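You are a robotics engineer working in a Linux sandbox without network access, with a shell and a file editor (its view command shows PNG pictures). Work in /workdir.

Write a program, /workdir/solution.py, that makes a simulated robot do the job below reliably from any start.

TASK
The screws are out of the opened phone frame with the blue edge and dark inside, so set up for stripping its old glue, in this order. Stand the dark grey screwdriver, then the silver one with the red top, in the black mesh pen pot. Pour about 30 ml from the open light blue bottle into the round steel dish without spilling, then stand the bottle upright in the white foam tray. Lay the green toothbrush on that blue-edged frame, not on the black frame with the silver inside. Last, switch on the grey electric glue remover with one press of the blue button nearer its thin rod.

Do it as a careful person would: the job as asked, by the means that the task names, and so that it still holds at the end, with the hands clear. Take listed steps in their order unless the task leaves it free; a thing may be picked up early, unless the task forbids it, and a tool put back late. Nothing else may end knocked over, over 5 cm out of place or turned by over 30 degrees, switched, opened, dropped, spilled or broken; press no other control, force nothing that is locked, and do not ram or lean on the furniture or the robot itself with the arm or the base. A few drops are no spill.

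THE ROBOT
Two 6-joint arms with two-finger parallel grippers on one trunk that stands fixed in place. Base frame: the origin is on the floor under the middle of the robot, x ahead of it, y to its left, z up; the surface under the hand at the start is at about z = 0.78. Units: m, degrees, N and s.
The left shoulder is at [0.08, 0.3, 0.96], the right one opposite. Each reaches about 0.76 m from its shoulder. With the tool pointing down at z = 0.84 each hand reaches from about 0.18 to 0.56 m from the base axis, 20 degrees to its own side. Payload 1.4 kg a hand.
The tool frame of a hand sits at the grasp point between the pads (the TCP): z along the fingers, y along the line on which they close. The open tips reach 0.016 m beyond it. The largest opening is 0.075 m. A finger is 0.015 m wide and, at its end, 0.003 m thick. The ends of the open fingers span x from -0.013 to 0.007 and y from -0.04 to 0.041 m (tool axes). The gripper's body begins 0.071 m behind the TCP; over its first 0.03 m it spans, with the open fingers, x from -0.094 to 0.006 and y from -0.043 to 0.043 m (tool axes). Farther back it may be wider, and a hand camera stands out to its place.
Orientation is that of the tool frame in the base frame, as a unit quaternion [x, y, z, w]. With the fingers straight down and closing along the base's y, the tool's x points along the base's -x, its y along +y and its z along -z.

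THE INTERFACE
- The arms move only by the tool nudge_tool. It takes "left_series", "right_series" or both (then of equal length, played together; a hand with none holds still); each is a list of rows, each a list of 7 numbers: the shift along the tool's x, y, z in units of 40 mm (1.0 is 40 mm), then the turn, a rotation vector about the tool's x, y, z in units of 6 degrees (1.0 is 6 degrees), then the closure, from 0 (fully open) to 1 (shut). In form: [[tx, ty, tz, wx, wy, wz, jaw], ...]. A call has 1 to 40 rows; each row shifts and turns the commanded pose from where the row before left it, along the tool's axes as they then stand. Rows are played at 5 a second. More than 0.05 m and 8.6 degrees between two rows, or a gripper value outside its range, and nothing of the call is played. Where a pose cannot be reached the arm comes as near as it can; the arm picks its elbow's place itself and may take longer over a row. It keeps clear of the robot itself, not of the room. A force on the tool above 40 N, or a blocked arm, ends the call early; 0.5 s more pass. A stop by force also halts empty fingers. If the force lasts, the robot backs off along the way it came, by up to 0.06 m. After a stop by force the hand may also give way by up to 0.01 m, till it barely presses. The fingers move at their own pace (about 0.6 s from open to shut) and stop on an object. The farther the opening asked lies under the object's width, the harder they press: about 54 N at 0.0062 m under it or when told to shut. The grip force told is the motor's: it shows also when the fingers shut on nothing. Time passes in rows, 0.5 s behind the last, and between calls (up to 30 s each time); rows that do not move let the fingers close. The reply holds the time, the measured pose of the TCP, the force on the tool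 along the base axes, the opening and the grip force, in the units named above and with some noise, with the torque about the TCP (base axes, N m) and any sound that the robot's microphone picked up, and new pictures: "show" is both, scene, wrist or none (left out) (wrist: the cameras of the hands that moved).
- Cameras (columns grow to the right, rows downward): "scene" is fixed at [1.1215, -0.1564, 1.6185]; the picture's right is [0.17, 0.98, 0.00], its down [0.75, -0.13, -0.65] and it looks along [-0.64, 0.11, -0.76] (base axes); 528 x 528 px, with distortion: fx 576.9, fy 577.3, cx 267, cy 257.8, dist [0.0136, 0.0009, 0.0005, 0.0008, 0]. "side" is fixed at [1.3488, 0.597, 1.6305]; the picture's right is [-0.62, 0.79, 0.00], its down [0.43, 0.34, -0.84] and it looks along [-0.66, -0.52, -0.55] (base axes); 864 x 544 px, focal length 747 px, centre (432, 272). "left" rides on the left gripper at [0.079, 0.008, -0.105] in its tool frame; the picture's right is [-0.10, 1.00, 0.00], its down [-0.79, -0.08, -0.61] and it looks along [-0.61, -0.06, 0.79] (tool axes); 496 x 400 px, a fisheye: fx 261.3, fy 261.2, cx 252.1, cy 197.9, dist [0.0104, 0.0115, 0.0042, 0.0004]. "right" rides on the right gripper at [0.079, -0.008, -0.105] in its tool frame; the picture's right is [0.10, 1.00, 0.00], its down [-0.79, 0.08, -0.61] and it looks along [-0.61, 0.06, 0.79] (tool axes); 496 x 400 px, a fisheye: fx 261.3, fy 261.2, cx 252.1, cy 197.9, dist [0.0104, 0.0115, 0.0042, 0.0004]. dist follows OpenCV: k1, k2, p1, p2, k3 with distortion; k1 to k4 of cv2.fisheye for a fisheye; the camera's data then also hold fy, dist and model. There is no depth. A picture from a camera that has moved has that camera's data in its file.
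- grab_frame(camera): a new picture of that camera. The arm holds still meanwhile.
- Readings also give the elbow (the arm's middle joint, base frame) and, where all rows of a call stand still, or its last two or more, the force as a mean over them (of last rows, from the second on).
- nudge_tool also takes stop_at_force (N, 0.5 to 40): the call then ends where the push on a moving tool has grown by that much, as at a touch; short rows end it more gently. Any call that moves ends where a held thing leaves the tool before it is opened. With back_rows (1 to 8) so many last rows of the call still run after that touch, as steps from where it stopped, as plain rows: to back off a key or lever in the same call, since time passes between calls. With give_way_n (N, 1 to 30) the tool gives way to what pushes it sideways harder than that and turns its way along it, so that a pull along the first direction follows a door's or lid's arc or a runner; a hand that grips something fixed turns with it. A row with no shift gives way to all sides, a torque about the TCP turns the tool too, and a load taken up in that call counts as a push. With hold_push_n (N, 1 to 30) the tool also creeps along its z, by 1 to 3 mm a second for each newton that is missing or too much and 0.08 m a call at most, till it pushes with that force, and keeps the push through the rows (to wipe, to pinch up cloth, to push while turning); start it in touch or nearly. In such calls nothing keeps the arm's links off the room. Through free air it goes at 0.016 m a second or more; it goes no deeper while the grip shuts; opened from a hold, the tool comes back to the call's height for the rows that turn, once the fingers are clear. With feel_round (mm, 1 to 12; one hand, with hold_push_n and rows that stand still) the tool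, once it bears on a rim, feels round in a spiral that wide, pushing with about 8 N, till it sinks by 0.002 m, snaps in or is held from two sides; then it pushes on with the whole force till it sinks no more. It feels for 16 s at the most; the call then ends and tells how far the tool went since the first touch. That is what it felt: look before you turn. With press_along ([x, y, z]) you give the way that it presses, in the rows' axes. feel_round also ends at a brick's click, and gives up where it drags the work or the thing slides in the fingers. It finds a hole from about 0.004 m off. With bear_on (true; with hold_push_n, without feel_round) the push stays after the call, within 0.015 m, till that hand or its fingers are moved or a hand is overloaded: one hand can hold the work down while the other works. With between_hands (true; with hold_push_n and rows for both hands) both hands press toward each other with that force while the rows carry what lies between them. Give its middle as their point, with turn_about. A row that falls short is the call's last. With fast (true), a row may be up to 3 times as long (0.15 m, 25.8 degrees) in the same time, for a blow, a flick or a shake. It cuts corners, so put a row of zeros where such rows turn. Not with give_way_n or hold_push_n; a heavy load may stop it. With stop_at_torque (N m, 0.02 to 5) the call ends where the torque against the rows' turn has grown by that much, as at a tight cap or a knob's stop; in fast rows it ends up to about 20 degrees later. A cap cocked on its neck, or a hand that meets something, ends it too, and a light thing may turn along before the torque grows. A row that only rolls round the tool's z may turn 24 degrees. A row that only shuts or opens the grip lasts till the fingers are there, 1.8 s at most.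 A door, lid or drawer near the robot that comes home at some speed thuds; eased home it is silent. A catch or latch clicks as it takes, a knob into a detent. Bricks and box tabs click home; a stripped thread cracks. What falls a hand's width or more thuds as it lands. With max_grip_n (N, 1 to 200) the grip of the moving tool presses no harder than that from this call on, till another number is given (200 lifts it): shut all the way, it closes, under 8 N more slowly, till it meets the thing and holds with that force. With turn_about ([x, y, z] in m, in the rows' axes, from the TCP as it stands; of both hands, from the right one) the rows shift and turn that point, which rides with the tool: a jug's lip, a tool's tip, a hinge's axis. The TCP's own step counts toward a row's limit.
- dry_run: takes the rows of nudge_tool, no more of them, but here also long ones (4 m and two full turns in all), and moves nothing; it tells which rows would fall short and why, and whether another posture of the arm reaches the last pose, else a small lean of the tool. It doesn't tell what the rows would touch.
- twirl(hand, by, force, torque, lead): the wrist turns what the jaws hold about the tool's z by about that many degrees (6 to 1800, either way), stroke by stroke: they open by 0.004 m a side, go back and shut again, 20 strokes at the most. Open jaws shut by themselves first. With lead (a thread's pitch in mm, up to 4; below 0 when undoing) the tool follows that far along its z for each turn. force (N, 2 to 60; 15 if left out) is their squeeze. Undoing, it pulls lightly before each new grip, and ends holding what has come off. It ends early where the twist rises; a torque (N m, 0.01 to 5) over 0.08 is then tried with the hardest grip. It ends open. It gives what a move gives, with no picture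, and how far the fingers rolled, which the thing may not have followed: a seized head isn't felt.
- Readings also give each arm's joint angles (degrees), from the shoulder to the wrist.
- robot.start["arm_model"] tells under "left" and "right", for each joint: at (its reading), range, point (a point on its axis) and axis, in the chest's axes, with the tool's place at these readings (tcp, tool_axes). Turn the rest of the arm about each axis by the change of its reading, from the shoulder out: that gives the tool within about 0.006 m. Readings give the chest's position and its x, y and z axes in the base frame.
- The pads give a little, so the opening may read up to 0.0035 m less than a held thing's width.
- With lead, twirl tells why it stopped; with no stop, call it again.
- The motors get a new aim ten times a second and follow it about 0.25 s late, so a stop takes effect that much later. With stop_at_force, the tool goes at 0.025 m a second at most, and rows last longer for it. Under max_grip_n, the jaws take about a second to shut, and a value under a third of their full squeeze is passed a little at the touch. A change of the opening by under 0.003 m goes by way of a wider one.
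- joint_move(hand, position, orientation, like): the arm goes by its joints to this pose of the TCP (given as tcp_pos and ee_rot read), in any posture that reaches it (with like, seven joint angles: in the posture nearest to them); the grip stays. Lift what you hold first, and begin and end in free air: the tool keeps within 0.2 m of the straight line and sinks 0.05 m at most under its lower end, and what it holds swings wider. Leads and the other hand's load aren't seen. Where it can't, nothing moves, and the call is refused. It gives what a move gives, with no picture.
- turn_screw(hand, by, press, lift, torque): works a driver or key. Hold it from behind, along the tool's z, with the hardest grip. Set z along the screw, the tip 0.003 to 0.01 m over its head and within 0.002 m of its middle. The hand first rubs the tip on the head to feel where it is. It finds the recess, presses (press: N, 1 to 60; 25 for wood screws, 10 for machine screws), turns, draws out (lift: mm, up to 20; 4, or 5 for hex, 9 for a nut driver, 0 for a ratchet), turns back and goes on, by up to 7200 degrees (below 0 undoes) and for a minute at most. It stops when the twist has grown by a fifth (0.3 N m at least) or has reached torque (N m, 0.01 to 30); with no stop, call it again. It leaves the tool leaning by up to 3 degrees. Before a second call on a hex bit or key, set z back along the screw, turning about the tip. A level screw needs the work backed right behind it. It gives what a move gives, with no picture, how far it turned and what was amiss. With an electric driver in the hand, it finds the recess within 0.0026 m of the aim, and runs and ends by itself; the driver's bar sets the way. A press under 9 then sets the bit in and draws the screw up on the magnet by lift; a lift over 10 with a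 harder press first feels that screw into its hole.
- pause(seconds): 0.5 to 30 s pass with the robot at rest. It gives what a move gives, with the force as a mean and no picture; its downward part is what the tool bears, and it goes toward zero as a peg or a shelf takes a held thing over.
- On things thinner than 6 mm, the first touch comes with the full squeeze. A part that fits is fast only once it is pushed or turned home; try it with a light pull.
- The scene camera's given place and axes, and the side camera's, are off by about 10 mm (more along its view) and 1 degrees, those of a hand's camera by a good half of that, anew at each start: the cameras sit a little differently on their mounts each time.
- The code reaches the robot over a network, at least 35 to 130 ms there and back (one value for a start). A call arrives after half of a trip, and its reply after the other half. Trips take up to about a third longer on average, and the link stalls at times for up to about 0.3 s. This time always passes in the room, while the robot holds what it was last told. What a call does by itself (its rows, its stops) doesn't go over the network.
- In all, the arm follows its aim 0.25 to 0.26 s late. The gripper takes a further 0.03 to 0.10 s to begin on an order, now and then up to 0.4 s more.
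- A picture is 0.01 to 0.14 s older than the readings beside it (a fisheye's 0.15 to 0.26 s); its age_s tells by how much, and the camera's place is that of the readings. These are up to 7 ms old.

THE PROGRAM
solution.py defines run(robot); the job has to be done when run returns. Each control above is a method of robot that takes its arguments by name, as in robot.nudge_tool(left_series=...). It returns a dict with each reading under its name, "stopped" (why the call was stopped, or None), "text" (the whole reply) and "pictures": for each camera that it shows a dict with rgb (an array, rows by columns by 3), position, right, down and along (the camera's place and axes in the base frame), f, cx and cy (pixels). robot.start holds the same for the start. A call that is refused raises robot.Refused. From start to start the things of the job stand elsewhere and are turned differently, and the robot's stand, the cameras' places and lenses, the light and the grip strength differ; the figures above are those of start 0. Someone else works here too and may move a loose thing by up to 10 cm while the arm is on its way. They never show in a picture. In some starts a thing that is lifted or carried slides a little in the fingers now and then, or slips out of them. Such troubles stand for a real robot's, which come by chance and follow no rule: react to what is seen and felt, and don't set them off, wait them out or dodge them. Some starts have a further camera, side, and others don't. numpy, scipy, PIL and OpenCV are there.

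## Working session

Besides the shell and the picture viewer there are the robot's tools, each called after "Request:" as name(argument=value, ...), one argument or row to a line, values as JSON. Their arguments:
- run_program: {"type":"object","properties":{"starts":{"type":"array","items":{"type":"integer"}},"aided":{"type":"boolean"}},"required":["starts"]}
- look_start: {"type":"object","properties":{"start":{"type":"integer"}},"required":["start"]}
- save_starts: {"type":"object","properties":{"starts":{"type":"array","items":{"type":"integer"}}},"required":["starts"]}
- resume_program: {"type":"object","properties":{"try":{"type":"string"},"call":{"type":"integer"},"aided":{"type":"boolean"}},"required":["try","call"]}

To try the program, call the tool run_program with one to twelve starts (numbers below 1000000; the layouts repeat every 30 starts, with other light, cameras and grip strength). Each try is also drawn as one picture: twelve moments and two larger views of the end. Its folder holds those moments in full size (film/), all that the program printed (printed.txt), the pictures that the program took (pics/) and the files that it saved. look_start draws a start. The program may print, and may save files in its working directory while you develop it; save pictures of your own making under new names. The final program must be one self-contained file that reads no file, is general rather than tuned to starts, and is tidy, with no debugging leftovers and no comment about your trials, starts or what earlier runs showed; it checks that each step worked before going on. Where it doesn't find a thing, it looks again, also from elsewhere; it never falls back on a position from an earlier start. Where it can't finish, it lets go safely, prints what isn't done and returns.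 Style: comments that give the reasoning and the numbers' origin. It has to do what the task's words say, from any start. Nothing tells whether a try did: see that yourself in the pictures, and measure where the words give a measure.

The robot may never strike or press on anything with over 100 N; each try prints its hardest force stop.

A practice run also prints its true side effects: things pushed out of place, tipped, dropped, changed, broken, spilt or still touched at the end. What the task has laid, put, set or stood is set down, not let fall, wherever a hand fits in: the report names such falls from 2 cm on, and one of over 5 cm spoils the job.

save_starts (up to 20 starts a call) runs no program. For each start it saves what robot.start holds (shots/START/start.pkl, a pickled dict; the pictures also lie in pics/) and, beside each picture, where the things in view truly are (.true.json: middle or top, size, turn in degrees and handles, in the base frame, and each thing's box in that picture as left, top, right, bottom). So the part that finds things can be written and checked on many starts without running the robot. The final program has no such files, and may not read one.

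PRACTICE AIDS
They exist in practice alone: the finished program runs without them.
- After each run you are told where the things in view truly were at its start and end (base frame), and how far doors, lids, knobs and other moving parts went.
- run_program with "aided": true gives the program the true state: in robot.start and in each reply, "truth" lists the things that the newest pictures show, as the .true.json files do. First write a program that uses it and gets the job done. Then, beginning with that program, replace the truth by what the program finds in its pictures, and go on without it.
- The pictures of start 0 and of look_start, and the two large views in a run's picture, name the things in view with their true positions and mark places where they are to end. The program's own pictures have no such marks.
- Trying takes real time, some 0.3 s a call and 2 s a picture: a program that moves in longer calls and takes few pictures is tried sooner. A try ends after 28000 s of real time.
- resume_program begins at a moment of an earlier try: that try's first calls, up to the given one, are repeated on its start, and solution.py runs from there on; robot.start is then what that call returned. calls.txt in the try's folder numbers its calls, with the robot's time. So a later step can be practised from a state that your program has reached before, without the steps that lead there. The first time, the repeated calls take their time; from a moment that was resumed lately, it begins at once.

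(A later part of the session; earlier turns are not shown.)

```bash
cd /workdir; cat src/c_motion.py
```

```text
# ---------------------------------------------------------------------------
# What the arms must keep clear of
# ---------------------------------------------------------------------------

def balls(points, radius):
    """Rows of x, y, z and radius: the form in which all moving shapes are checked."""
    points = np.asarray(points, float)
    return np.concatenate([points, np.broadcast_to(radius, points.shape[:-1])[..., None]], -1)


def carried(frame, shape):
    """A shape of balls given in a frame, in the base frame."""
    return balls(apply(frame, shape[..., :3]), shape[..., 3])


def gap_between(a, b):
    """The least gap between two shapes (or stacks of shapes) of balls."""
    apart = np.linalg.norm(a[..., :, None, :3] - b[..., None, :, :3], axis=-1)
    return (apart - a[..., :, None, 3] - b[..., None, :, 3]).min((-1, -2))


def gap_to_tube(shape, centre, radius, height, wall):
    """The least gap to an upright tube on the bench; a wall thicker than the radius makes it solid."""
    off = np.linalg.norm(shape[..., :2] - centre[:2], axis=-1)
    aside = np.maximum(off - radius, radius - wall - off)
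    above = shape[..., 2] - BENCH - height
    outside = np.hypot(np.maximum(aside, 0), np.maximum(above, 0))
    return (outside + np.minimum(np.maximum(aside, above), 0) - shape[..., 3]).min(-1)


def soft_least(terms):
    """Close to the least of the terms, but it also gains a little from each of the others."""
    return np.where(terms.min(0) > 0, (np.maximum(terms, 1e-6) ** -4).sum(0) ** -0.25, terms.min(0))


class Room:
    """A cautious height map of the bench, plus the tall things of the job as exact shapes."""

    CELL = 0.008
    FLAT, TALLEST = 0.025, 0.26   # phones and tools lying down; a spray can

    def __init__(self):
        self.xs, self.ys = np.arange(-0.1, 1.0, self.CELL), np.arange(-0.95, 0.95, self.CELL)
        self.zs = np.arange(0, self.TALLEST + 0.1, self.CELL)
        # name -> centre, radius, height, wall; the first is the post in the middle of the beam
        self.tubes = {"post": (np.zeros(2), 0.05, 1.0, 0.05)}
        self.shapes = {}   # name -> balls
        self.set_heights(np.full((len(self.xs), len(self.ys)), self.TALLEST))

    def carve(self, views):
        """Wherever a camera sees the bench or its mat through a point, that point is free."""
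        levels = self.zs[self.zs < self.TALLEST]
        grid = plan_grid(self.xs, self.ys, BENCH)
        hull, votes = np.full(grid.shape[:2], self.TALLEST), np.zeros(grid.shape[:2], int)
        for view in views:
            ground = cv2.erode(view.ground, np.ones((3, 3)))
            free = np.array([view.sample(ground, grid + z * UP) > 0.9 for z in levels])
            hull = np.minimum(hull, np.where(free.any(0), levels[free.argmax(0)], self.TALLEST))
            votes += free[0]
        # Beside the bench no bench is seen either, but nothing stands there.
        top = np.zeros(votes.shape, np.uint8)
        seen = cv2.erode((votes >= 2).astype(np.uint8), np.ones((3, 3)))
        cv2.fillConvexPoly(top, cv2.convexHull(cv2.findNonZero(seen)), 1)
        hull = ndimage.grey_opening(hull * top, 3)
        # Over a flat thing the carving leaves a tent, which rises no steeper than the cameras look
        # down. Only what is steeper or higher than that counts as tall.
        inward = ndimage.distance_transform_edt(hull > 0, sampling=self.CELL)
        tall = ndimage.binary_dilation(hull > np.minimum(0.045 + inward, 0.12), iterations=5)
        self.set_heights(np.where(tall, hull, np.minimum(hull, self.FLAT)))

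    def set_heights(self, heights):
        self.heights = heights
        solid = self.zs <= heights[..., None]
        self.distance = ndimage.distance_transform_edt(~solid, sampling=self.CELL).astype(np.float32)

    def note_tube(self, name, centre, radius, height, wall):
        """Keep an exact shape for this thing, in place of its coarse outline in the height map."""
        self.tubes[name] = centre, radius, height, wall
        near = np.hypot(self.xs[:, None] - centre[0], self.ys - centre[1]) < radius + 0.03
        if self.heights[near].max(initial=0) > self.FLAT:
            self.set_heights(np.where(near, np.minimum(self.heights, self.FLAT), self.heights))

    @contextmanager
    def wary(self):
        """Meanwhile the pot and the bottle count as 10 cm wider all round, since someone may have moved them."""
        tubes, top = self.tubes, 0.135   # as high as the longer screwdriver in the pot
        self.tubes = {name: (tube[0], tube[1] + 0.1, top, 1.0) if 0.05 < tube[2] < top else tube
                      for name, tube in tubes.items()}
        try:
            yield
        finally:
            self.tubes = tubes

    def gap(self, shape, skip=(), over=0.0):
        """The least gap of a shape to the room; the height map counts only from `over` upward."""
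        cells = (shape[..., :3] - [self.xs[0], self.ys[0], BENCH - over]) / self.CELL
        distance = ndimage.map_coordinates(self.distance, np.moveaxis(cells, -1, 0), order=1, mode="nearest")
        gaps = [(distance - shape[..., 3]).min(-1)]
        gaps += [gap_to_tube(shape, *tube) for name, tube in self.tubes.items() if name not in skip]
        gaps += [gap_between(shape, other) for name, other in self.shapes.items() if name not in skip]
        return np.min(gaps, 0)


# ---------------------------------------------------------------------------
# One arm: its moves are planned in true poses and sent in the poses that it reads
# ---------------------------------------------------------------------------

# The gripper's body, its motors, and the camera on its stalk (tool frame).
HAND = np.vstack([balls(np.stack(combinations([-0.082, -0.044, -0.006], [-0.032, 0, 0.032], -0.08), 1), 0.017),
                  [[-0.044, 0, -0.115, 0.035], [-0.044, 0, -0.165, 0.04], [-0.085, 0, -0.105, 0.02],
                   [0.035, 0, -0.118, 0.012], [0.083, 0, -0.112, 0.026]]])
# Two corners of the beam that carries the arms, with the berth that the robot gives it (by dry runs).
BEAM = np.array([[-0.17, -0.45, 0.6], [0.175, 0.45, 0.875]])
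NOTHING = np.zeros((0, 4))
# Paces, as metres and degrees in a row.
STEADY, LOADED, GENTLE, CREEP = (0.04, 8.0), (0.025, 5.0), (0.012, 3.0), (0.006, 1.5)
SAFE_TILT = np.radians(56)   # the bottle's narrow neck keeps even a full load in up to about 70 degrees


class Arm:
    def __init__(self, robot, side, survey, room):
        self.robot, self.side, self.survey, self.room = robot, side, survey, room
        self.chain, self.reply = survey.chains[side], robot.start
        self.other = None
        self.aim = self.told             # the commanded pose, which the rows add up from
        self.opening = self.width        # the commanded opening
        self.random = np.random.default_rng(0)
        self.carry(None)

    def carry(self, thing, hold=np.eye(4)):
        """Note what the hand holds, and that thing's pose in the tool frame."""
        self.thing, self.hold = thing, hold
        self.load = carried(hold, thing.shape) if thing else NOTHING

    # -- readings

    @property
    def told(self):
        return pose(Rotation.from_quat(self.reply[self.side + "_ee_rot"]).as_matrix(),
                    self.reply[self.side + "_tcp_pos"])

    @property
    def tool(self):
        return self.survey.correct(self.side, self.told)

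    @property
    def q(self):
        return np.radians(self.reply[self.side + "_joint angles"])[Chain.JOINTS] + self.survey.offsets[self.side]

    @property
    def width(self):
        return self.reply[self.side + "_grip_width"]

    def look(self):
        """A picture from this hand, once it is at rest (the pictures are up to 0.26 s old)."""
        self.send([self.aim], show="wrist")
        picture = self.reply["pictures"][self.side]
        view = self.survey.place(View(self.side, picture, self.told, self.width))
        return view.hide(np.vstack([carried(self.tool, self.load), self.other.bulk()]))

    def bulk(self):
        """Balls that cover the whole arm and its load."""
        fingers = balls(np.vstack([finger_points(self.width, sign, 6) for sign in (-1, 1)]), 0.008)
        return np.vstack([self.limbs(self.q), carried(self.tool, np.vstack([HAND, fingers, self.load]))])

    # -- checks on postures; q may be a whole stack of them

    def slack(self, q):
        """How far (radians) the joints stay from their ends and from the postures where they jump."""
        told = q - self.survey.offsets[self.side]
        low = self.chain.limits[:, 0].copy()
        low[2] = np.radians(25)   # the arm is fully stretched at 14 degrees
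        ends = np.minimum(told - low, self.chain.limits[:, 1] - told).min(-1)
        return np.nan_to_num(np.minimum(ends, 5 * (self.chain.outreach(told) - 0.04)), nan=-1)

    def limbs(self, q):
        """Balls along the upper arm and the forearm, and for the wrist's motor."""
        points, _ = self.chain.joints(q)
        wrist = apply(self.chain.forward(q), self.chain.wrist[None])[..., 0, :]
        part = np.linspace(0, 1, 5)[:, None]
        runs = [points[..., k, None, :] * (1 - part) + points[..., k + 1, None, :] * part for k in (1, 2)]
        return balls(np.concatenate([*runs, (wrist + 1.7 * (points[..., 4, :] - wrist))[..., None, :]], -2), 0.04)

    def gaps(self, q, opening=None, load=None, skip=(), working=False):
        """The least gaps of the arm, the hand, and the fingers with the load; below 0 where the robot would balk.

        When `working`, the fingers and the load may come down among flat things (up to 4 cm).
        """
        tool, limbs = self.chain.forward(q), self.limbs(q)
        opening, load = self.width if opening is None else opening, self.load if load is None else load
        fingers = balls(np.vstack([finger_points(opening, sign, 10) for sign in (-1, 1)]), 0.0)
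        hand, slim = carried(tool, HAND), np.concatenate([carried(tool, fingers), carried(tool, load)], -2)
        whole = np.concatenate([hand, slim[..., ::7, :], limbs[..., -1:, :]], -2)
        to_beam = np.linalg.norm(whole[..., :3] - np.clip(whole[..., :3], *BEAM), axis=-1) - whole[..., 3]
        own = np.min([to_beam.min(-1), gap_between(whole, limbs[..., :4, :]) - 0.02,
                      gap_between(whole[..., len(HAND) - 1:-1, :], limbs[..., 4:9, :]) - 0.015], 0)
        others = np.vstack([self.other.limbs(self.other.q), carried(self.other.tool, HAND[-5:]),
                            carried(self.other.tool, np.array([[0, 0, -0.02, 0.05]]))])
        arm = np.minimum(self.room.gap(limbs[..., 4:, :]),
                         gap_between(np.concatenate([whole, limbs[..., 4:, :]], -2), others) - 0.02)
        return np.array([np.where(own > 0, arm, np.minimum(arm, own)), self.room.gap(hand),
                         self.room.gap(slim, skip, 0.04 if working else 0.0)])

    def gap(self, q, opening=None):
        """The least gap of all; below 0 also where an open bottle in the hand would lean too far."""
        gap = self.gaps(q, opening).min(0)
        if self.thing and self.thing.spills:
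            margin = (self.chain.forward(q) @ self.hold)[..., 2, 2] - np.cos(SAFE_TILT)
            gap = np.where(margin > 0, gap, np.minimum(gap, 0.2 * margin))
        return gap

    def merit(self, legs):
        """How good each of many plans is: 0 is barely possible and 1 is comfortable.

        A leg is: tool poses (plans, steps, 4, 4), the opening, the load, and the things to be touched.
        """
        postures = [self.chain.backward(leg[0]) for leg in legs]
        slack = np.min([self.slack(q).min(-1) for q in postures], 0)
        merit = slack - 10
        possible = np.flatnonzero(slack > 0.03)[:500]
        for part in (possible[i:i + 100] for i in range(0, len(possible), 100)):
            terms = [slack[None, part] / 0.2]
            for q, (_, opening, load, skip) in zip(postures, legs):
                gaps = self.gaps(q[part], opening, load if load.ndim == 2 else load[part, None], skip, True)
                terms.append(np.maximum(gaps.min(-1), -0.1) / [[0.03], [0.02], [0.014]])
            merit[part] = soft_least(np.vstack(terms))
        return merit

    # -- moves

    def rows(self, aims):
        """The rows that lead from the present commanded pose through these."""
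        steps = inverse(np.array([self.aim, *aims[:-1]])) @ np.array(aims)
        closure = np.full(len(steps), np.clip(1 - self.opening / FULL_OPEN, 0, 1))
        return {self.side + "_series": np.c_[steps[:, :3, 3] / 0.04, np.degrees(rotvec(steps)) / 6, closure].tolist()}

    def send(self, aims, **options):
        """Play one row for each of these commanded poses."""
        for i in range(0, len(aims), 40):
            self.reply = self.robot.nudge_tool(**self.rows(aims[i:i + 40]), **options)
            self.aim = aims[i:i + 40][-1]
            trouble = self.reply["stopped"] or next((key for key in self.reply if "out of reach" in key), None)
            # The soft joints trail by up to 13 mm and 2.2 degrees. More means that the robot has
            # held the arm back to keep it clear of itself, which it does without a word.
            if apart(self.told, self.aim) > 0.024 or np.linalg.norm(rotvec(inverse(self.told) @ self.aim)) > 0.065:
                trouble = trouble or "held back"
            if trouble:
                self.regain_aim()
                raise Setback(f"the {self.side} arm did not finish its move ({trouble})")

    def regain_aim(self):
        """After a stop the commanded pose is unknown; a move to where the hand is sets it anew."""
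        self.aim = self.told
        try:
            self.reply = self.robot.joint_move(
                hand=self.side, position=list(self.reply[self.side + "_tcp_pos"]),
                orientation=list(self.reply[self.side + "_ee_rot"]), like=list(self.reply[self.side + "_joint angles"]))
        except self.robot.Refused:
            pass

    def aims(self, postures, pace):
        """Commanded poses through these true postures, in steps no longer than the pace."""
        told = np.vstack([self.chain.backward(self.aim), postures - self.survey.offsets[self.side]])
        told[0] = np.where(np.isnan(told[0]), told[1], told[0])
        dense = np.vstack([np.linspace(a, b, 2 + int(abs(b - a).max() / 0.02))[1:] for a, b in zip(told, told[1:])])
        dense = np.vstack([told[0], dense])
        tools = self.chain.forward(dense)
        steps = inverse(tools[:-1]) @ tools[1:]
        effort = np.max([np.linalg.norm(steps[:, :3, 3], axis=1) / pace[0],
                         np.degrees(np.linalg.norm(rotvec(steps), axis=1)) / pace[1],
                         np.degrees(abs(np.diff(dense, axis=0)).max(1)) / (1.5 * pace[1])], 0)
        effort = np.r_[0, np.cumsum(effort + 1e-9)]
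        marks = np.linspace(0, effort[-1], int(np.ceil(effort[-1])) + 1)[1:]
        return self.chain.forward(np.stack([np.interp(marks, effort, joint) for joint in dense.T], 1))

    def drive(self, postures, pace=STEADY, **options):
        self.send(self.aims(postures, pace), **options)

    def allowed(self, postures):
        """Whether the robot's own check against meeting itself passes this path."""
        aims = self.aims(postures, STEADY)
        aims = aims[np.unique(np.linspace(0, len(aims) - 1, 40).astype(int))]
        return not any("fall short" in key for key in self.robot.dry_run(**self.rows(aims)))

    def line(self, goal, pace=STEADY, **options):
        """Go straight to a true pose."""
        start = self.tool
        postures = self.chain.backward(np.array([blend(start, goal, part) for part in np.linspace(0, 1, 9)[1:]]))
        if self.slack(postures[-1]) < -0.02 or np.isnan(postures).any():
            raise Setback(f"the {self.side} arm cannot follow its path")
        self.drive(postures, pace, **options)

    def settle(self, goal, within=0.001):
        """The soft joints stop some millimetres short; aim beyond the goal until the hand is there."""
        wanted = self.chain.backward(goal)
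        for _ in range(5):
            aim = self.chain.backward(self.aim) + 0.85 * (wanted - self.chain.backward(self.tool))
            lead = np.linalg.norm((self.chain.forward(aim) - self.chain.forward(wanted - self.survey.offsets[self.side]))[:3, 3])
            # Friction and sag make up 12 mm at most; a longer lead would be pressing on something.
            if np.linalg.norm((self.tool - goal)[:3, 3]) < within or not lead < 0.016:
                break
            self.drive([aim + self.survey.offsets[self.side]], GENTLE)
        return np.linalg.norm((self.tool - goal)[:3, 3])

    def travel(self, goal):
        """Go to a true pose by a path of postures that keeps clear of everything."""
        start, end = self.q, self.chain.backward(goal)
        if self.slack(end) < 0:
            raise Setback(f"the {self.side} arm cannot reach its goal")
        ends = self.gap(np.array([start, end]))

        def berth(a, b):
            """The least gap on an edge; leaving and arriving at a tight spot does not count."""
            run = np.linspace(a, b, 3 + int(abs(b - a).max() / 0.04))
            gaps, tools = self.gap(run), self.chain.forward(run)
            excused = np.min([ends[k] - 0.004 + 0.15 * apart(tools, tool) for k, tool in enumerate((self.tool, goal))], 0)
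            return gaps[gaps < excused].min(initial=1) if self.slack(run[1:]).min() > -0.02 else -1

        # A roadmap of postures: above and behind both ends, then ever more scattered ones.
        nodes = [self.chain.backward(shift(z=rise) @ tool @ shift(z=-back)) for tool in (self.tool, goal)
                 for rise, back in ((0.05, 0), (0.11, 0), (0.04, 0.05))]
        nodes, berths = [start, end] + [q for q in nodes if self.slack(q) > 0], {}
        for wanted, scatter in zip(np.geomspace(0.03, 0.01, 14), np.linspace(0.1, 0.45, 14)):
            lengths = abs(np.array(nodes)[:, None] - nodes).max(-1) + 0.1
            while True:   # edges are checked only once they lie on the shortest route
                for edge, gap in berths.items():
                    lengths[edge] *= gap >= wanted
                before = csgraph.dijkstra(lengths, indices=0, return_predecessors=True)[1]
                if before[1] < 0:
                    break
                route = [1]
                while route[0]:
                    route.insert(0, before[route[0]])
                unchecked = [edge for edge in zip(route, route[1:]) if edge not in berths]
                if not unchecked:
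                    return self.drive(np.array(nodes)[route[1:]], LOADED if self.thing else STEADY)
                berths[unchecked[-1]] = berth(*(nodes[k] for k in unchecked[-1]))
            more = start + self.random.random((80, 1)) * (end - start)
            more += scatter * self.random.normal([0, -0.7, 0, -0.4, 0, 0], 1, more.shape)
            more = more[self.slack(more) > 0.05]
            nodes += list(more[self.gap(more) > 0.035][:3])
        raise Setback(f"the {self.side} arm finds no clear path")

    def grip(self, opening, **options):
        self.opening = opening
        self.send([self.aim], **options)
```

```bash
cd /workdir; cat src/d_sight.py src/e_gauge.py
```

```text
# ---------------------------------------------------------------------------
# Finding things: each is a set of coloured patches in space, fitted to all pictures at once
# ---------------------------------------------------------------------------

def spots(xs, ys, z):
    """Sample points as rows of x, y, z and a sideways shift, which only round outlines need."""
    return np.stack(combinations(xs, ys, z, 0.0), 1)


def ring(radii, z, x=0.0, count=24):
    angle, radius = combinations(np.arange(count) * 2 * np.pi / count, radii)
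    return np.stack(np.broadcast_arrays(x + radius * np.cos(angle), radius * np.sin(angle), z, 0.0), 1)


def border(x, y, z):
    along = np.linspace(-0.9, 0.9, 9)
    return np.vstack([spots(x * along, [-y, y], z), spots([-x, x], y * along[::2], z)])


def flanks(xs, aside):
    """Points on both sides of the x axis, as it is seen."""
    return np.stack(combinations(xs, 0.0, 0.0, [-aside, aside]), 1)


def skirt(points):
    """Points beside a rim. From one side the thing's wall hides them, so its foot may stand in."""
    return np.array([points, points * [1, 1, 0, 1]])


def opposite(points):
    """Points round the end of an upright thing. It hides half of them, so those across from them may stand in."""
    return np.array([points, points * [-1, -1, 1, 1]]) + [0, 0, 0, 1e-6]   # which makes them an outline


def lathe(axis, places, radii):
    """Points just inside and just outside the outline of a round part, from wherever it is seen."""
    along = np.linspace(places[0], places[-1], 3 + int((places[-1] - places[0]) / 0.007))
    radius = np.interp(along, places, radii)
    centres = along[:, None] * np.eye(3)[axis]
    inner = np.maximum(radius - 0.0015, 0)
    return [np.vstack([np.c_[centres, sign * aside] for aside in asides for sign in (-1, 1)])
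            for asides in ((inner, 0.35 * inner), (radius + 0.0015, radius + 0.0035))]


def rod(axis, places, radii):
    """Balls that fill a round thing."""
    along = np.linspace(places[0], places[-1], 2 + int((places[-1] - places[0]) / 0.008))
    return balls(along[:, None] * np.eye(3)[axis], np.interp(along, places, radii))


class Model:
    """A kind of thing. Its look is made of patches that have a colour (+1) or must not have it (-1).

    The first patch surrounds the model's origin, or the point `level` above it; the search starts
    there and tries so many `turns`. A thing to be carried has a `shape`, and a tall one a `tube`.
    It is best seen from the two `slants` (radians off the vertical).
    """

    def __init__(self, name, patches, level=0.007, rest=np.eye(4), axis=0, turns=1,
                 shape=np.zeros((1, 4)), tube=None, spills=False, slants=(0.0, 0.6)):
        self.name, self.patches, self.level, self.axis, self.turns = name, patches, level, axis, turns
        self.shape, self.tube, self.spills, self.slants = shape, tube, spills, slants
        self.rest = shift(z=BENCH) @ rest   # its pose when it rests on the bench at the base's origin

    def lying(self, x, y, yaw):
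        return shift(x, y) @ turn("z", yaw) @ self.rest

    def rate(self, patch, frames, views):
        """How well one patch fits, from 0 to 1, for each of these poses of the thing."""
        points, shade, sign = patch
        layers, points = len(points) if points.ndim == 3 else 1, points.reshape(-1, 4)
        centres = apply(frames, points[:, :3]).astype(np.float32)
        total = weights = 0
        for view in views:
            where, worth = centres, view.detail(frames[:, :3, 3])
            if points[:, 3].any():   # an outline is only good when it is seen from the side
                across = np.cross(frames[:, :3, self.axis], unit(frames[:, :3, 3] - view.eye))
                where = centres + (points[:, 3:] * unit(across)[:, None]).astype(np.float32)
                worth = worth * (1.0 if isinstance(view, TopView) else (across ** 2).sum(1))
            seen = view.sample(view.tones, where)
            seen = seen.reshape(len(frames), layers, -1, 4)
            weight = seen[..., 3].min(1) * worth[:, None]
            total = total + (weight * (sign * (likeness(seen, shade) - 0.5)).max(1)).sum(1)
            weights = weights + weight.sum(1)
        return 0.5 + total / (weights + 0.01 * weight.shape[1])   # what no picture shows is undecided

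    def score(self, frames, views):
        """The harmonic mean over the patches, which one bad patch pulls down."""
        return 1 / np.mean([1 / (0.1 + self.rate(patch, frames, views)) for patch in self.patches], 0) - 0.1

    def fit(self, posed, guess, spread, views, rounds=7):
        """Improve the numbers from which `posed` makes a pose, by trying random ones near the best."""
        random, spread = np.random.default_rng(0), np.array(spread, float)
        first, scale = guess, spread + 1e-9
        for _ in range(rounds):
            trials = guess + spread * random.normal(size=(50 * len(spread), len(spread)))
            # What the pictures leave open stays as it was guessed.
            cost = 0.004 * np.square((trials - first) / scale).sum(1) - self.score(posed(*trials.T), views)
            elite = trials[np.argsort(cost)[:5 * len(spread)]]
            guess, spread = elite.mean(0), 0.3 * spread + 0.8 * elite.std(0)
        return self.score(posed(*guess)[None], views)[0], guess

    def candidates(self, views, top):
        """Places and turns that look promising; each patch weeds out more of them.

        A top view is enough for flat things. It smears the tall, round ones, but those need no turns.
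        """
        cells = top.grid[::2, ::2][(top.on_bench & (likeness(top.tones, self.patches[0][1]) > 0.3))[::2, ::2]]
        cell, yaw = combinations(np.arange(len(cells)), np.arange(self.turns) * 2 * np.pi / self.turns)
        guesses, cost = np.c_[cells[cell.astype(int), :2], yaw], np.zeros(len(yaw))
        views, least = ([top], 0.2) if self.turns > 1 else (views, 0.45)
        for points, shade, sign in self.patches:
            if self.turns > 1:
                points = points.reshape(-1, 4)
                points = points[abs(points[:, 2] + self.rest[2, 3] - top.grid[0, 0, 2]) < 0.013]
            if len(points) and len(guesses):
                points = points[..., ::max(1, points.size * len(guesses) * len(views) // (12000000 - 6000000 * (self.turns > 1))) | 1, :]
                rate = self.rate((points, shade, sign), self.lying(*guesses.T), views)
                guesses, cost = guesses[rate > least], (cost + 1 / (0.1 + rate))[rate > least]
        guesses = guesses[np.argsort(cost)]
        distinct = []
        while len(guesses) and len(distinct) < 8:
            distinct.append(guesses[0])
            guesses = guesses[(np.linalg.norm(guesses[:, :2] - guesses[0, :2], axis=1) > 0.02)
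                              | (np.cos(guesses[:, 2] - guesses[0, 2]) < 0.5)]
        return distinct

    def refit(self, frame, views, spread=0.002, rounds=7):
        """The best score and resting pose near this one."""
        place = frame[:3, 3]
        views = sorted(views, key=lambda view: -view.detail(place) * view.sample(view.usable, place[None])[0])[:6]
        spread = [spread, spread, 12 * spread] if self.turns > 1 else [2 * spread, 2 * spread, 0]
        score, guess = self.fit(self.lying, np.r_[place[:2], heading(frame)], spread, views, rounds)
        return score, self.lying(*guess)

    def find(self, views, top):
        """Scores and poses at which the thing may be resting on the bench, the best first."""
        rough = [self.refit(self.lying(*guess), views, 0.004, 3) for guess in self.candidates(views, top)]
        rough.sort(key=lambda fit: -fit[0])
        return sorted((self.refit(frame, views) for _, frame in rough[:3]), key=lambda fit: -fit[0])


class TopView(View):
    """The bench as from straight above, sharp at one height: the median of each cell's best views."""

    CELL = 0.0015

    def __init__(self, views, level, low, high):
        self.grid = plan_grid(*(np.arange(low[k], high[k], self.CELL) for k in (0, 1)), BENCH + level)
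        self.frame = shift(x=2.0, z=1000.0)   # a hair toward the scene camera, so that outlines agree with it
        seen = np.array([view.sample(view.tones, self.grid.astype(np.float32)) for view in views])
        weights = seen[..., 3] * [view.detail(self.grid) for view in views]
        order = np.argsort(-weights, 0)[:5]
        seen = np.take_along_axis(seen, order[..., None], 0)
        count = (seen[..., 3] > 0.99).sum(0)
        seen = np.sort(np.where(seen[..., 3:] > 0.99, seen, 9), 0)
        self.tones = np.take_along_axis(seen, np.maximum(count - 1, 0)[None, ..., None] // 2, 0)[0]
        self.tones[..., 3] = count > 0
        ground = cv2.erode((likeness(self.tones, GROUND) > 0.5).astype(np.uint8), np.ones((9, 9)))
        self.on_bench = np.zeros(ground.shape, np.uint8)
        if ground.any():
            cv2.fillConvexPoly(self.on_bench, cv2.convexHull(cv2.findNonZero(ground)), 1)
        self.on_bench = cv2.dilate(self.on_bench, np.ones((31, 31))) > 0

    def pixels(self, points):
        return ((points - self.grid[0, 0]) / self.CELL)[..., 1::-1]

    def detail(self, points):
        return np.ones(points.shape[:-1])


def round_part(axis, places, radii, shade, stout=1.0):
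    """The two patches of a round part: its colour inside its outline, and not just outside."""
    inside, outside = lathe(axis, places, radii)
    return [(inside, shade, 1), (outside * [1, 1, 1, stout], shade, -1)]


def tip_surround(x):
    """Bare ground on both sides of a screwdriver's bit, which ends at x, and beyond it."""
    return (np.vstack([spots(x - np.array([0, 0.006, 0.012, 0.018]), [-0.005, 0.005], 0.004),
                       spots(x + np.array([0.004, 0.007]), 0, 0)]) * [1, 1, 0, 1], GROUND, 1)


# All sizes are measured in close pictures of the things. The screwdrivers' x runs toward the tip,
# and their wide caps tilt them by 2 degrees.
GREY_DRIVER = Model("dark grey screwdriver", [
    *round_part(0, [-0.023, 0.023, 0.031], [0.0062, 0.0062, 0.003], DARK), tip_surround(0.053),
    *round_part(0, [-0.052, -0.026], [0.0045, 0.0045], DARK), (flanks(np.linspace(-0.02, 0.03, 6), 0.011), GROUND, 1),
    (flanks([-0.064, -0.06, -0.056], 0.0068), DARK, 1),
    (spots(np.linspace(0.035, 0.05, 5), 0, 0), GROUND, -1)], rest=shift(z=0.0068) @ turn("y", 0.035), turns=90,
    shape=rod(0, [-0.06, -0.05, 0.023, 0.034, 0.053], [0.009, 0.006, 0.006, 0.002, 0.002]))
SILVER_DRIVER = Model("silver screwdriver", [
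    (flanks([-0.003, 0, 0.003], 0.0058), RED, 1), *round_part(0, [0.009, 0.062], [0.0047, 0.0047], SILVER),
    tip_surround(0.133), *round_part(0, [0.064, 0.07, 0.091, 0.103], [0.0047, 0.0057, 0.0057, 0.003], SILVER),
    (flanks([-0.008, 0.008], 0.0065), RED, -1),
    (spots(np.linspace(0.108, 0.13, 6), 0, 0), GROUND, -1)], rest=shift(z=0.0085) @ turn("y", 0.035), turns=90,
    shape=rod(0, [0.0, 0.01, 0.095, 0.106, 0.133], [0.0075, 0.005, 0.006, 0.002, 0.002]))
# The toothbrush is 11 mm thick one way and 15 mm the other, and may lie either way.
TOOTHBRUSH = Model("green toothbrush", [
    *round_part(0, [-0.029, 0.0, 0.025], [0.0055, 0.006, 0.0045], GREEN, 1.25),
    *round_part(0, [-0.074, -0.033], [0.0055, 0.0055], DARK, 1.2),
    (lathe(0, [-0.09, -0.078], [0.004, 0.0055])[0], GREEN, 1),
    (spots(np.linspace(0.03, 0.05, 5), 0, 0), GREEN, 1)], rest=shift(z=0.006), turns=90,
    shape=rod(0, [-0.09, 0.09], [0.008, 0.008]))
POT = Model("pen pot", [
    (ring([0.015, 0.036], 0.003), DARK, 1), (skirt(ring([0.0425, 0.046], 0.098)), DARK, -1),
    (ring(0.039, 0.096, count=48), DARK, 1), (ring([0.0425, 0.045], 0.099), DARK, -1),
    (skirt(ring(0.05, 0.098)), GROUND, 1)], tube=(0.04, 0.098, 0.003))
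# The bottle's label covers one side from 62 mm up. Its neck is black inside. Seen from steeply
# above, its sides mirror the bench.
BOTTLE = Model("light blue bottle", [
    (np.stack(combinations(0.0, 0.0, np.linspace(0.008, 0.048, 9), [-0.0145, 0.0145]), 1), LIGHT_BLUE, 1),
    (lathe(2, [0.01, 0.088], [0.0183, 0.0183])[1], LIGHT_BLUE, -1), (ring(0.01, 0.016, count=8), LIGHT_BLUE, 1),
    (ring([0.003, 0.007], 0.118, count=12), LIGHT_BLUE + BLACK, 1), (opposite(ring(0.012, 0.122)), LIGHT_BLUE + BLACK, -1),
    (opposite(ring(0.022, 0.0)), LIGHT_BLUE, -1)], 0.028, axis=2, spills=True, slants=(0.7, 0.85),
    shape=rod(2, [0.012, 0.09, 0.108, 0.116], [0.019, 0.019, 0.011, 0.011]), tube=(0.019, 0.123, 0.019))
DISH = Model("steel dish", [
    (ring([0.008, 0.02], 0.015), SILVER, 1), (ring([0.039, 0.043], 0.025), STEEL, 1),
    (skirt(ring(0.047, 0.025)), STEEL, -1), (skirt(ring([0.049, 0.055], 0.025)), GROUND, 1)], 0.028,
    tube=(0.046, 0.025, 0.046))
TRAY = Model("white foam tray", [
    (spots(np.linspace(-0.07, 0.07, 7), [-0.025, 0, 0.025], 0.005), WHITE, 1),
    (border(0.087, 0.043, 0.014), SILVER, 1), (skirt(border(0.092, 0.048, 0.014)), SILVER, -1),
    (skirt(border(0.097, 0.053, 0.014)), GROUND, 1)], turns=60)
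FRAME = Model("blue-edged phone frame", [
    (spots(np.linspace(-0.035, 0.034, 6), [-0.02, 0, 0.02], 0.005), DARK, 1),
    (spots(np.linspace(-0.06, 0.06, 13), [-0.0305, 0.0305], 0.007), SILVER, 1),
    (spots(0.041, np.linspace(-0.024, 0.024, 9), 0.006), SILVER, 1),
    (spots([-0.056, -0.05, 0.049, 0.053], [-0.015, 0, 0.015], 0.005), DARK, 1),
    (border(0.085, 0.042, 0.008), GROUND, 1)], turns=90)
# Its origin lies under the power button; the rod points along x and the other button is 42 mm back.
REMOVER = Model("glue remover", [
    (ring(0.0035, 0.028, count=12), BLUE, 1), (ring(0.0035, 0.028, -0.042, 12), BLUE, 1),
    (np.vstack([ring(radius, 0.028, x, 8) for x in (0, -0.042) for radius in (0.008, 0.011)]), BLUE, -1),
    (spots([-0.072, -0.066, -0.06, -0.054], [-0.006, 0, 0.006], 0.026), STEEL, 1),
    (spots([0.035, 0.045, 0.055], [-0.006, 0.006], 0.014), GROUND, 1),
    (spots(np.linspace(0.025, 0.08, 12), 0, 0.014), GROUND, -1)], 0.028, turns=72)
THINGS = [GREY_DRIVER, SILVER_DRIVER, TOOTHBRUSH, POT, BOTTLE, DISH, TRAY, FRAME, REMOVER]


def face(radii, x):
    """Rings on a screwdriver's end."""
    return ring(radii, x, count=16)[:, [2, 0, 1, 3]]


# The same things as they look in their places. In the pot, the caps' faces show: the grey driver's
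# is light with a dark edge, and the silver one's is red. Both have a dark cross in the middle.
POTTED = {
    GREY_DRIVER: Model(GREY_DRIVER.name, [
        (face([0.0045, 0.0055], -0.066), CAP, 1), (face(0.0083, -0.065), CAP, -1), (face(0.0008, -0.066), CAP, -1)]),
    SILVER_DRIVER: Model(SILVER_DRIVER.name, [
        (face([0.0045, 0.006], -0.004), CRIMSON, 1), (face(0.0105, -0.001), CRIMSON, -1)])}
LAID_BRUSH = Model(TOOTHBRUSH.name, [TOOTHBRUSH.patches[k] for k in (0, 1, 2, 4, 5)], rest=shift(z=0.017), turns=90)
STOOD_BOTTLE = Model(BOTTLE.name, BOTTLE.patches, 0.028, shift(z=0.004), axis=2, slants=BOTTLE.slants)


class Gauge:
    """Measures the clear liquid in the dish by how far refraction lifts the shiny edge of its floor."""

    # The inside as radius and height over the floor, measured in close pictures:
    # a flat floor, a fillet, and a sloping wall up to the rim.
    INSIDE = np.array([[0.0, 0.0], [0.0328, 0.0], [0.0355, 0.0009], [0.0376, 0.0033], [0.0445, 0.0233]])
    RIM, INDEX = 0.045, 1.35   # the rim's outer radius; water bends light by 1.33 and alcohol by 1.37

    def __init__(self, view, dish, known):
        """Take a picture with a `known` amount as the reference. Later ones must be from the same place."""
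        self.camera, self.lookout = view.camera, pose(position=-dish[:3, 3]) @ view.tool
        self.depths = np.linspace(0, 0.015, 151)
        areas = np.pi * np.interp(self.depths[1:], *self.INSIDE[1:, ::-1].T) ** 2
        self.volumes = 1e6 * self.depths[1] * np.r_[0, np.cumsum(areas)]
        self.reference = self.edges(view, self.rim(view, dish), np.interp(known, self.volumes, self.depths))

    def rim(self, view, dish):
        """The middle of the rim as this very picture shows it, to a fraction of a pixel."""
        centre, outward = dish[:3, 3] + DISH.tube[1] * UP, ring(1.0, 0.0, count=120)[:, :3]
        for reach in (0.008, 0.003, 0.002):
            steps = np.linspace(-reach, reach, 41)
            colours = view.sample(view.smooth, centre + outward[:, None] * (self.RIM + steps)[:, None])
            # Going outward, grey steel turns to orange: the bench, or its mirror image in the outer wall.
            rise = ndimage.gaussian_filter1d(colours[..., 0] - colours[..., 2], 0.008 / reach, order=1)
            rays = centre + self.RIM * outward - view.eye
            slopes = outward - UP * ((outward * rays).sum(1) / rays[:, 2])[:, None]
            found, move = steps[rise.argmax(1)], np.zeros(3)
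            for tolerance in (reach, 0.001, 0.0004, 0.0004):
                weight = rise.max(1).clip(0) / (1 + ((found - slopes @ move) / tolerance) ** 2)
                move = np.linalg.lstsq(slopes * weight[:, None], found * weight, rcond=None)[0]
            centre = centre + move
        return centre

    def edges(self, view, rim, depth):
        """How the brightness changes across the far fillet, looked up where this depth would show it."""
        radii = np.linspace(0.029, 0.0392, 52)
        heights = np.interp(radii, *self.INSIDE.T)
        angles = np.arctan2(*(rim - view.eye)[1::-1]) + np.linspace(-1.1, 1.1, 100)[:, None]
        points = rim + np.stack(np.broadcast_arrays(radii * np.cos(angles), radii * np.sin(angles),
                                                    heights - self.INSIDE[-1, 1]), -1)
        rays = unit(points - view.eye)
        bent = np.sqrt(self.INDEX ** 2 - 1 + rays[..., 2] ** 2)   # Snell's law
        lift = np.maximum(depth - heights, 0) * (1 / abs(rays[..., 2]) - 1 / bent)
        shade = view.sample(view.tones, points + lift[..., None] * rays * [1, 1, 0])[..., 0]
        return unit(ndimage.gaussian_filter1d(shade.mean(0), 1.5, order=1))

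    def read(self, view, dish):
        """The millilitres in the dish, and how well (0 to 1) its floor then matches the reference."""
        rim = self.rim(view, dish)
        matches = [self.edges(view, rim, depth) @ self.reference for depth in self.depths]
        return self.volumes[np.argmax(matches)], max(matches)
```

```bash
cd /workdir; cat src/f_cell.py src/g_ways.py
```

```text
# ---------------------------------------------------------------------------
# Getting to know the bench
# ---------------------------------------------------------------------------

class Cell:
    """The robot at its bench: both arms, the calibration and the obstacles."""

    def __init__(self, robot):
        self.robot, self.room = robot, Room()
        self.survey = Survey({side: Chain(robot.start, side) for side in SIDES})
        self.arms = {side: Arm(robot, side, self.survey, self.room) for side in SIDES}
        self.arms["left"].other, self.arms["right"].other = self.arms["right"], self.arms["left"]
        self.fixed = [camera for camera in ("scene", "side") if camera in robot.start["pictures"]]

    def overview(self):
        """New pictures from the fixed cameras."""
        return [self.survey.place(View(camera, self.robot.grab_frame(camera=camera)["pictures"][camera]))
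                for camera in self.fixed]

    def rest_pose(self, arm):
        """High and drawn in, where the hand hides nothing and is clear of the tallest thing."""
        return shift(0.27, arm.chain.base[1], BENCH + 0.33) @ turn("y", -0.6) @ DOWN

    def park(self, arm):
        if np.linalg.norm((arm.tool - self.rest_pose(arm))[:3, 3]) > 0.03:
            arm.travel(self.rest_pose(arm))

    def rise(self, arm):
        """Leave the start posture. Nothing is known of the bench yet, so the way is upward."""
        rest, straight = arm.chain.backward(self.rest_pose(arm)), arm.chain.backward(shift(z=0.04) @ arm.tool)
        # A tightly folded arm has its camera against itself: it leans back as a whole and stretches its wrist.
        folded = arm.q + np.radians([[0, -12, 0, 0, 0, 0], [0, -12, 0, -15, 0, 0]])
        for first in (straight[None], folded):
            # The elbow has to open before the wrist bends.
            path = np.vstack([first, np.r_[rest[:3], min(first[-1, 3], rest[3]), rest[4:]], rest])
            if not np.isnan(path).any() and arm.allowed(path):
                return arm.drive(path)
        self.park(arm)

    def look_round(self, arm, count):
        """Take pictures of the bench from postures as unlike each other as possible."""
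        survey = self.survey
        mine = [view for view in survey.views if view.camera == arm.side]
        tried = [np.nan_to_num(arm.chain.backward(view.tool)) for view in mine]
        size = 2500
        tools = (shift(*arm.chain.base[:2]) @ turn("z", arm.random.uniform(-1.3, 1.3, size))
                 @ shift(x=arm.random.uniform(0.25, 0.55, size), z=BENCH + arm.random.uniform(0.14, 0.36, size))
                 @ turn("y", -arm.random.uniform(-0.1, 0.7, size)) @ turn("x", arm.random.uniform(-0.45, 0.45, size))
                 @ DOWN @ turn("z", arm.random.uniform(-1.6, 1.6, size)))
        q = arm.chain.backward(tools)
        good = arm.slack(q) > 0.12
        good[good] = arm.gap(q[good], FULL_OPEN) > 0.035
        tools, q = tools[good], q[good]
        # How many of the marks near this arm each picture would show, within 0.45 m and 45 degrees.
        marks = survey.marks[np.linalg.norm(survey.marks - arm.chain.base, axis=1) < 0.72]
        lines = apply(inverse(tools @ inverse(mine[0].tool) @ mine[0].frame), marks)
        far = np.linalg.norm(lines, axis=-1)
        shown = ((far < 0.45) & (lines[..., 2] > 0.7 * far) & (lines[..., 1] < 0)).sum(1)
        good = shown >= np.percentile(shown, 60)
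        tools, q, chosen = tools[good], q[good], []
        for _ in range(count):
            unlike = np.linalg.norm((q[:, None] - np.array(tried)) * [1.3, 1.3, 1, 1, 1.3, 0.7], axis=-1).min(1)
            chosen.append(unlike.argmax())
            tried.append(q[chosen[-1]])
        arm.opening = FULL_OPEN
        while chosen:
            nearest = min(chosen, key=lambda k: abs(q[k] - arm.q).max())
            chosen.remove(nearest)
            arm.travel(tools[nearest])
            survey.add(arm.look())

    def get_bearings(self):
        """Calibrate the cameras and the arms, and map the obstacles."""
        pictures = self.robot.start["pictures"]
        for arm in self.arms.values():
            self.rise(arm)
        for view in self.overview():
            self.survey.add(view)
        for side, arm in self.arms.items():
            told = pose(Rotation.from_quat(self.robot.start[side + "_ee_rot"]).as_matrix(),
                        self.robot.start[side + "_tcp_pos"])
            self.survey.add(View(side, pictures[side], told, self.robot.start[side + "_grip_width"]))
        for side, arm in self.arms.items():
            self.look_round(arm, 4)             # above everything that could stand there
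            self.room.carve(self.survey.views)
            self.look_round(arm, 3)             # lower, now that the obstacles are known
            self.survey.find_tips([view for view in self.survey.views if view.camera == side][1:])
            self.park(arm)
        self.room.carve(self.survey.views)

    def watch(self):
        """New pictures from the fixed cameras, without what the arms hide."""
        bulk = np.vstack([arm.bulk() for arm in self.arms.values()])
        return [view.hide(bulk) for view in self.overview()]

    def viewpoint(self, arms, point, slant, leeway=1.1, far=0.19, avoid=()):
        """An arm and its pose for a close view of a point: `slant` off the vertical, unlike those in `avoid`."""
        options = []
        for size, farthest in ((1500, 1.6), (20000, 1.6), (20000, 2.6)):
            for arm in arms:
                draw = arm.random.uniform
                slants = draw(max(slant - leeway, 0), min(slant + leeway, 1.1), size * (12 if arm.thing else 1))[:60000]
                swing, roll = draw(-np.pi, np.pi, (2, len(slants)))
                ray, away = turn("z", swing) @ turn("y", slants), far * draw(1, farthest, len(slants))
                # The point is to lie in the picture's upper half, clear of the fingers and beside any load.
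                beside = draw(0.45, 0.6, len(slants)) * np.sign(draw(-1, 1, len(slants))) * bool(arm.thing)
                tools = (pose(position=point) @ ray @ shift(z=away) @ turn("z", roll)
                         @ DOWN @ turn("x", beside) @ turn("y", 0.36) @ shift(-0.079, 0, 0.105))
                q = arm.chain.backward(tools)
                cost = (abs(slants - slant) + 4 * away + 0.1 * abs(q - arm.q).max(1) + 0.3 * bool(arm.thing)
                        + 6 * np.max([0 * away] + [ray[:, :3, 2] @ unit(view.eye - point) - 0.8 for view in avoid], 0))
                good = np.flatnonzero(arm.slack(q) > 0.08)
                if arm.thing and arm.thing.spills:
                    good = good[(tools[good] @ arm.hold)[:, 2, 2] > np.cos(SAFE_TILT)]
                good = good[np.argsort(cost[good])[:600]]
                good = good[arm.gap(q[good], None if arm.thing else FULL_OPEN) > 0.03] if len(good) else good
                options += [(cost[k], arm, tools[k]) for k in good[:1]]
            if options:
                return min(options, key=lambda option: option[0])[1:]
        raise Setback("no hand can get a close view")

    def peek(self, point, slant=0.0, **options):
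        """A close picture of a point, by whichever hand has the better view."""
        with self.room.wary():
            low = [arm for arm in self.arms.values() if arm.gap(arm.q) < 0.01]
        for arm in low:
            self.park(arm)
        with self.room.wary():
            arm, tool = self.viewpoint(self.arms.values(), point, slant, **options)
            self.park(arm.other)
            if not arm.thing:
                arm.opening = FULL_OPEN
            arm.travel(tool)
        return arm.look()


# ---------------------------------------------------------------------------
# Ways to grasp and to put down. Each is a function of a few free numbers, with their bounds.
# ---------------------------------------------------------------------------

BOTTLE_LIP = np.array([0.009, 0, 0.12])
ENTRY_TILT = 50   # degrees; pouring begins and ends here, well before anything flows


def optimise(merit, bounds, random):
    """The numbers with the highest merit: one wide random search, then variations on the best."""
    low, high = np.array(bounds, float).T
    trials = random.uniform(low, high, (1000 * len(low), len(low)))
    for spread in np.geomspace(0.1, 0.012, 4 + len(low)):
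        values = merit(trials.T)
        best = trials[np.argsort(-values)[:10]]
        if values.max() < -5:   # nothing is even within reach
            break
        trials = np.repeat(best, 20, 0) + spread * (high - low) * random.normal(size=(200, len(low)))
        leap = random.random(trials.shape) < 0.5 / len(low)
        trials = np.where(leap, random.uniform(low, high, trials.shape), np.clip(trials, low, high))
        trials[::20] = best
    return values.max(), best[0]


class Pinch:
    """Across a slim thing, with the hand tilted along it and the fingertips 1 mm over the bench."""

    def __init__(self, along, width, most_tilt):
        self.along, self.width, self.bounds = along, width, [(-min(most_tilt, 0.6), most_tilt), (0, 1)]

    def tools(self, frame, tilt, flip):
        middle = (frame @ shift(x=self.along))[..., :3, 3]
        # Where the thing's axis crosses a finger's two edges, from the corner at the straight one.
        # The tip is 10 mm wide and the other edge slants by 0.59.
        up = middle[..., 2] - BENCH - 0.001 + 0.01 * np.minimum(np.sin(tilt), 0)
        ends = up * np.tan(tilt), (up - 0.01 * np.sin(tilt)) * np.tan(tilt - 0.59) - 0.01 * np.cos(tilt)
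        return (pose(position=middle) @ turn("z", heading(frame) + np.pi * np.round(flip))
                @ shift(x=np.mean(ends, 0), z=-up) @ turn("y", -tilt) @ DOWN @ shift(x=-FINGER_EDGE, z=-TIP))

    def fingers(self, frame, views):
        """The opening and the sideways shift that fit between the thing and its neighbours."""
        half, edges = self.width / 2, []
        steps = half + np.arange(0.004, 0.024, 0.001)
        for sign in (-1, 1):
            points = apply(frame, plan_grid(self.along + np.array([-0.006, 0, 0.006]), sign * steps, 0))
            bare = np.max([view.sample(view.ground, points).mean(0) for view in views], 0) > 0.5
            free = steps[np.argmin(np.r_[bare[:-1], False])]
            # The fingertip is 4 mm thick; it goes midway, but 3 to 9 mm from the thing.
            edges.append(sign * np.clip((half + free - 0.004) / 2, half + 0.003, half + 0.009))
        return edges[1] - edges[0], np.mean(edges)


class Clasp:
    """Round the bottle's body, slanting down from any side."""

    width, bounds = 0.0365, [(-np.pi, np.pi), (0.8, 1.2), (0.05, 0.08)]

    def tools(self, frame, side, tilt, height):
        return (pose(position=frame[..., :3, 3]) @ turn("z", side) @ shift(z=height) @ turn("y", -tilt)
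                @ DOWN @ shift(x=0.002, z=-0.002))

    def fingers(self, frame, views):
        return FULL_OPEN, 0.0


# The screwdrivers are held at or just below their caps, so that their tips reach the pot's floor
# while the fingers are at its rim. To be turned round on the bench they are held in the middle.
GRASPS = {GREY_DRIVER: Pinch(-0.059, 0.0175, 0.75), SILVER_DRIVER: Pinch(0.026, 0.0094, 0.45),
          TOOTHBRUSH: Pinch(0.0, 0.015, 0.75), BOTTLE: Clasp()}
TURNING_GRASPS = {GREY_DRIVER: Pinch(0.005, 0.013, 0.6), SILVER_DRIVER: Pinch(0.05, 0.0094, 0.6)}


def standing(pot, model, direction, lean, spin, back, aside):
    """A screwdriver with its tip just over the pot's floor (4 mm thick), leaning toward `direction`."""
    return (pose(position=pot[:3, 3]) @ turn("z", direction) @ shift(-back, aside, 0.006) @ turn("y", lean)
            @ turn("z", spin) @ turn("y", np.pi / 2) @ shift(x=-model.shape[-1, 0]))


def into_pot(pot, model):
    """Straight down, leaning a little so that the hand stays outside the rim."""
    def frames(*numbers):
        return shift(z=np.array([0.115, 0.03, 0])) @ standing(pot, model, *numbers)[..., None, :, :]
    aside = 0.0 if model is GREY_DRIVER else 0.022   # the second one goes beside the first
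    return frames, [(-np.pi, np.pi), (0.2, 0.4), (-np.pi, np.pi), (0.005, 0.028), (-aside, aside)]


def onto_frame(frame):
    """Middle on middle and lengthwise, either way round; the frame's top is 11 mm over the bench."""
    def frames(flip, askew):
        laid = frame @ turn("z", np.pi * np.round(flip) + askew) @ shift(z=0.011 + 0.007)
        return laid[..., None, :, :] @ shift(z=np.array([0.04, 0]))
    return frames, [(0, 1), (-0.08, 0.08)]


def into_tray(tray):
    """Upright near the tray's middle; its floor is 4 mm over the bench."""
    def frames(along, spin):
        return (tray @ shift(x=along, z=0.003) @ turn("z", spin))[..., None, :, :] @ shift(z=np.array([0.05, 0]))
    return frames, [(-0.025, 0.025), (-np.pi, np.pi)]


def onto_bench(places):
    """Down onto one of these resting poses."""
    def frames(number):
        return shift(z=np.array([0.05, 0])) @ places[np.asarray(number).astype(int)][..., None, :, :]
    return frames, [(0, len(places) - 0.01)]


def over_dish(dish):
    """Tilting about the lip, which stays 10 mm short of the dish's middle and as low as it can."""
    def frames(direction, spin, more_spin, height, tilts=(ENTRY_TILT, 65, 80, 96)):
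        direction, spin, more_spin, height = (np.asarray(v)[..., None] for v in (direction, spin, more_spin, height))
        tilts = np.radians(tilts)
        # The foot stays 55 mm over the bench: the dish is 25 mm high and the arm may sag by 16 mm.
        lip = np.maximum(height, 0.055 + BOTTLE_LIP[2] * np.cos(tilts) + BOTTLE_LIP[0] * np.sin(tilts))
        return (pose(position=dish[:3, 3]) @ turn("z", direction) @ shift(x=-0.01, z=lip) @ turn("y", tilts)
                @ pose(position=-BOTTLE_LIP) @ turn("z", spin + more_spin * (tilts - 1.3)))
    return frames, [(-np.pi, np.pi), (-np.pi, np.pi), (-0.6, 0.6), (0.066, 0.09)]


def stream_gap(tools, bottles):
    """How far the falling liquid stays beyond the fingers' tips or their slanted edges."""
    stream = apply(bottles, BOTTLE_LIP[None] * UP) - np.array([0.015, 0.035, 0.06])[:, None] * UP
    x, _, z = np.moveaxis(apply(inverse(tools), stream), -1, 0)
    return np.maximum(0.64 * z - 0.77 * x - 0.012, z - TIP).min((-1, -2))


def release_width(model):
    """How far the fingers open to let go: no wider than needed, as the pot's rim is close."""
    return 0.06 if model is BOTTLE else GRASPS[model].width + 0.012


def withdrawal(model, run):
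    """The poses by which the open hand leaves, after it has put a thing down along `run`."""
    return run[..., (-1, 0), :, :] @ shift(z=-0.05 if model is BOTTLE else -0.015)


def carrying_merit(arm, model, hold, ways, numbers, before=()):
    """The merit of taking a thing along these ways; `hold` is its pose in the hand."""
    legs, load, terms = list(before), carried(hold, model.shape), []
    for frames, bounds in ways:
        things, numbers = frames(*numbers[:len(bounds)]), numbers[len(bounds):]
        run = things @ inverse(hold)[..., None, :, :]
        legs.append((run, release_width(model), load, (model.name,)))
        if model.spills and things[0, -1, 2, 2] < 0.5:
            terms.append(stream_gap(run[:, 2:], things[:, 2:]) / 0.016)
        else:
            legs.append((withdrawal(model, run), release_width(model), NOTHING, (model.name,)))
    return soft_least(np.array([arm.merit(legs), *terms]))


def fetching_merit(arm, model, frame, tool, opening, ways, numbers):
    """The merit of grasping a thing at `frame` with the hand at `tool`, and then taking it along these ways."""
    taking = tool[:, None] @ shift(z=np.array([-0.06, 0])), opening, NOTHING, (model.name,)
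    return carrying_merit(arm, model, inverse(tool) @ frame, ways, numbers, [taking])
```

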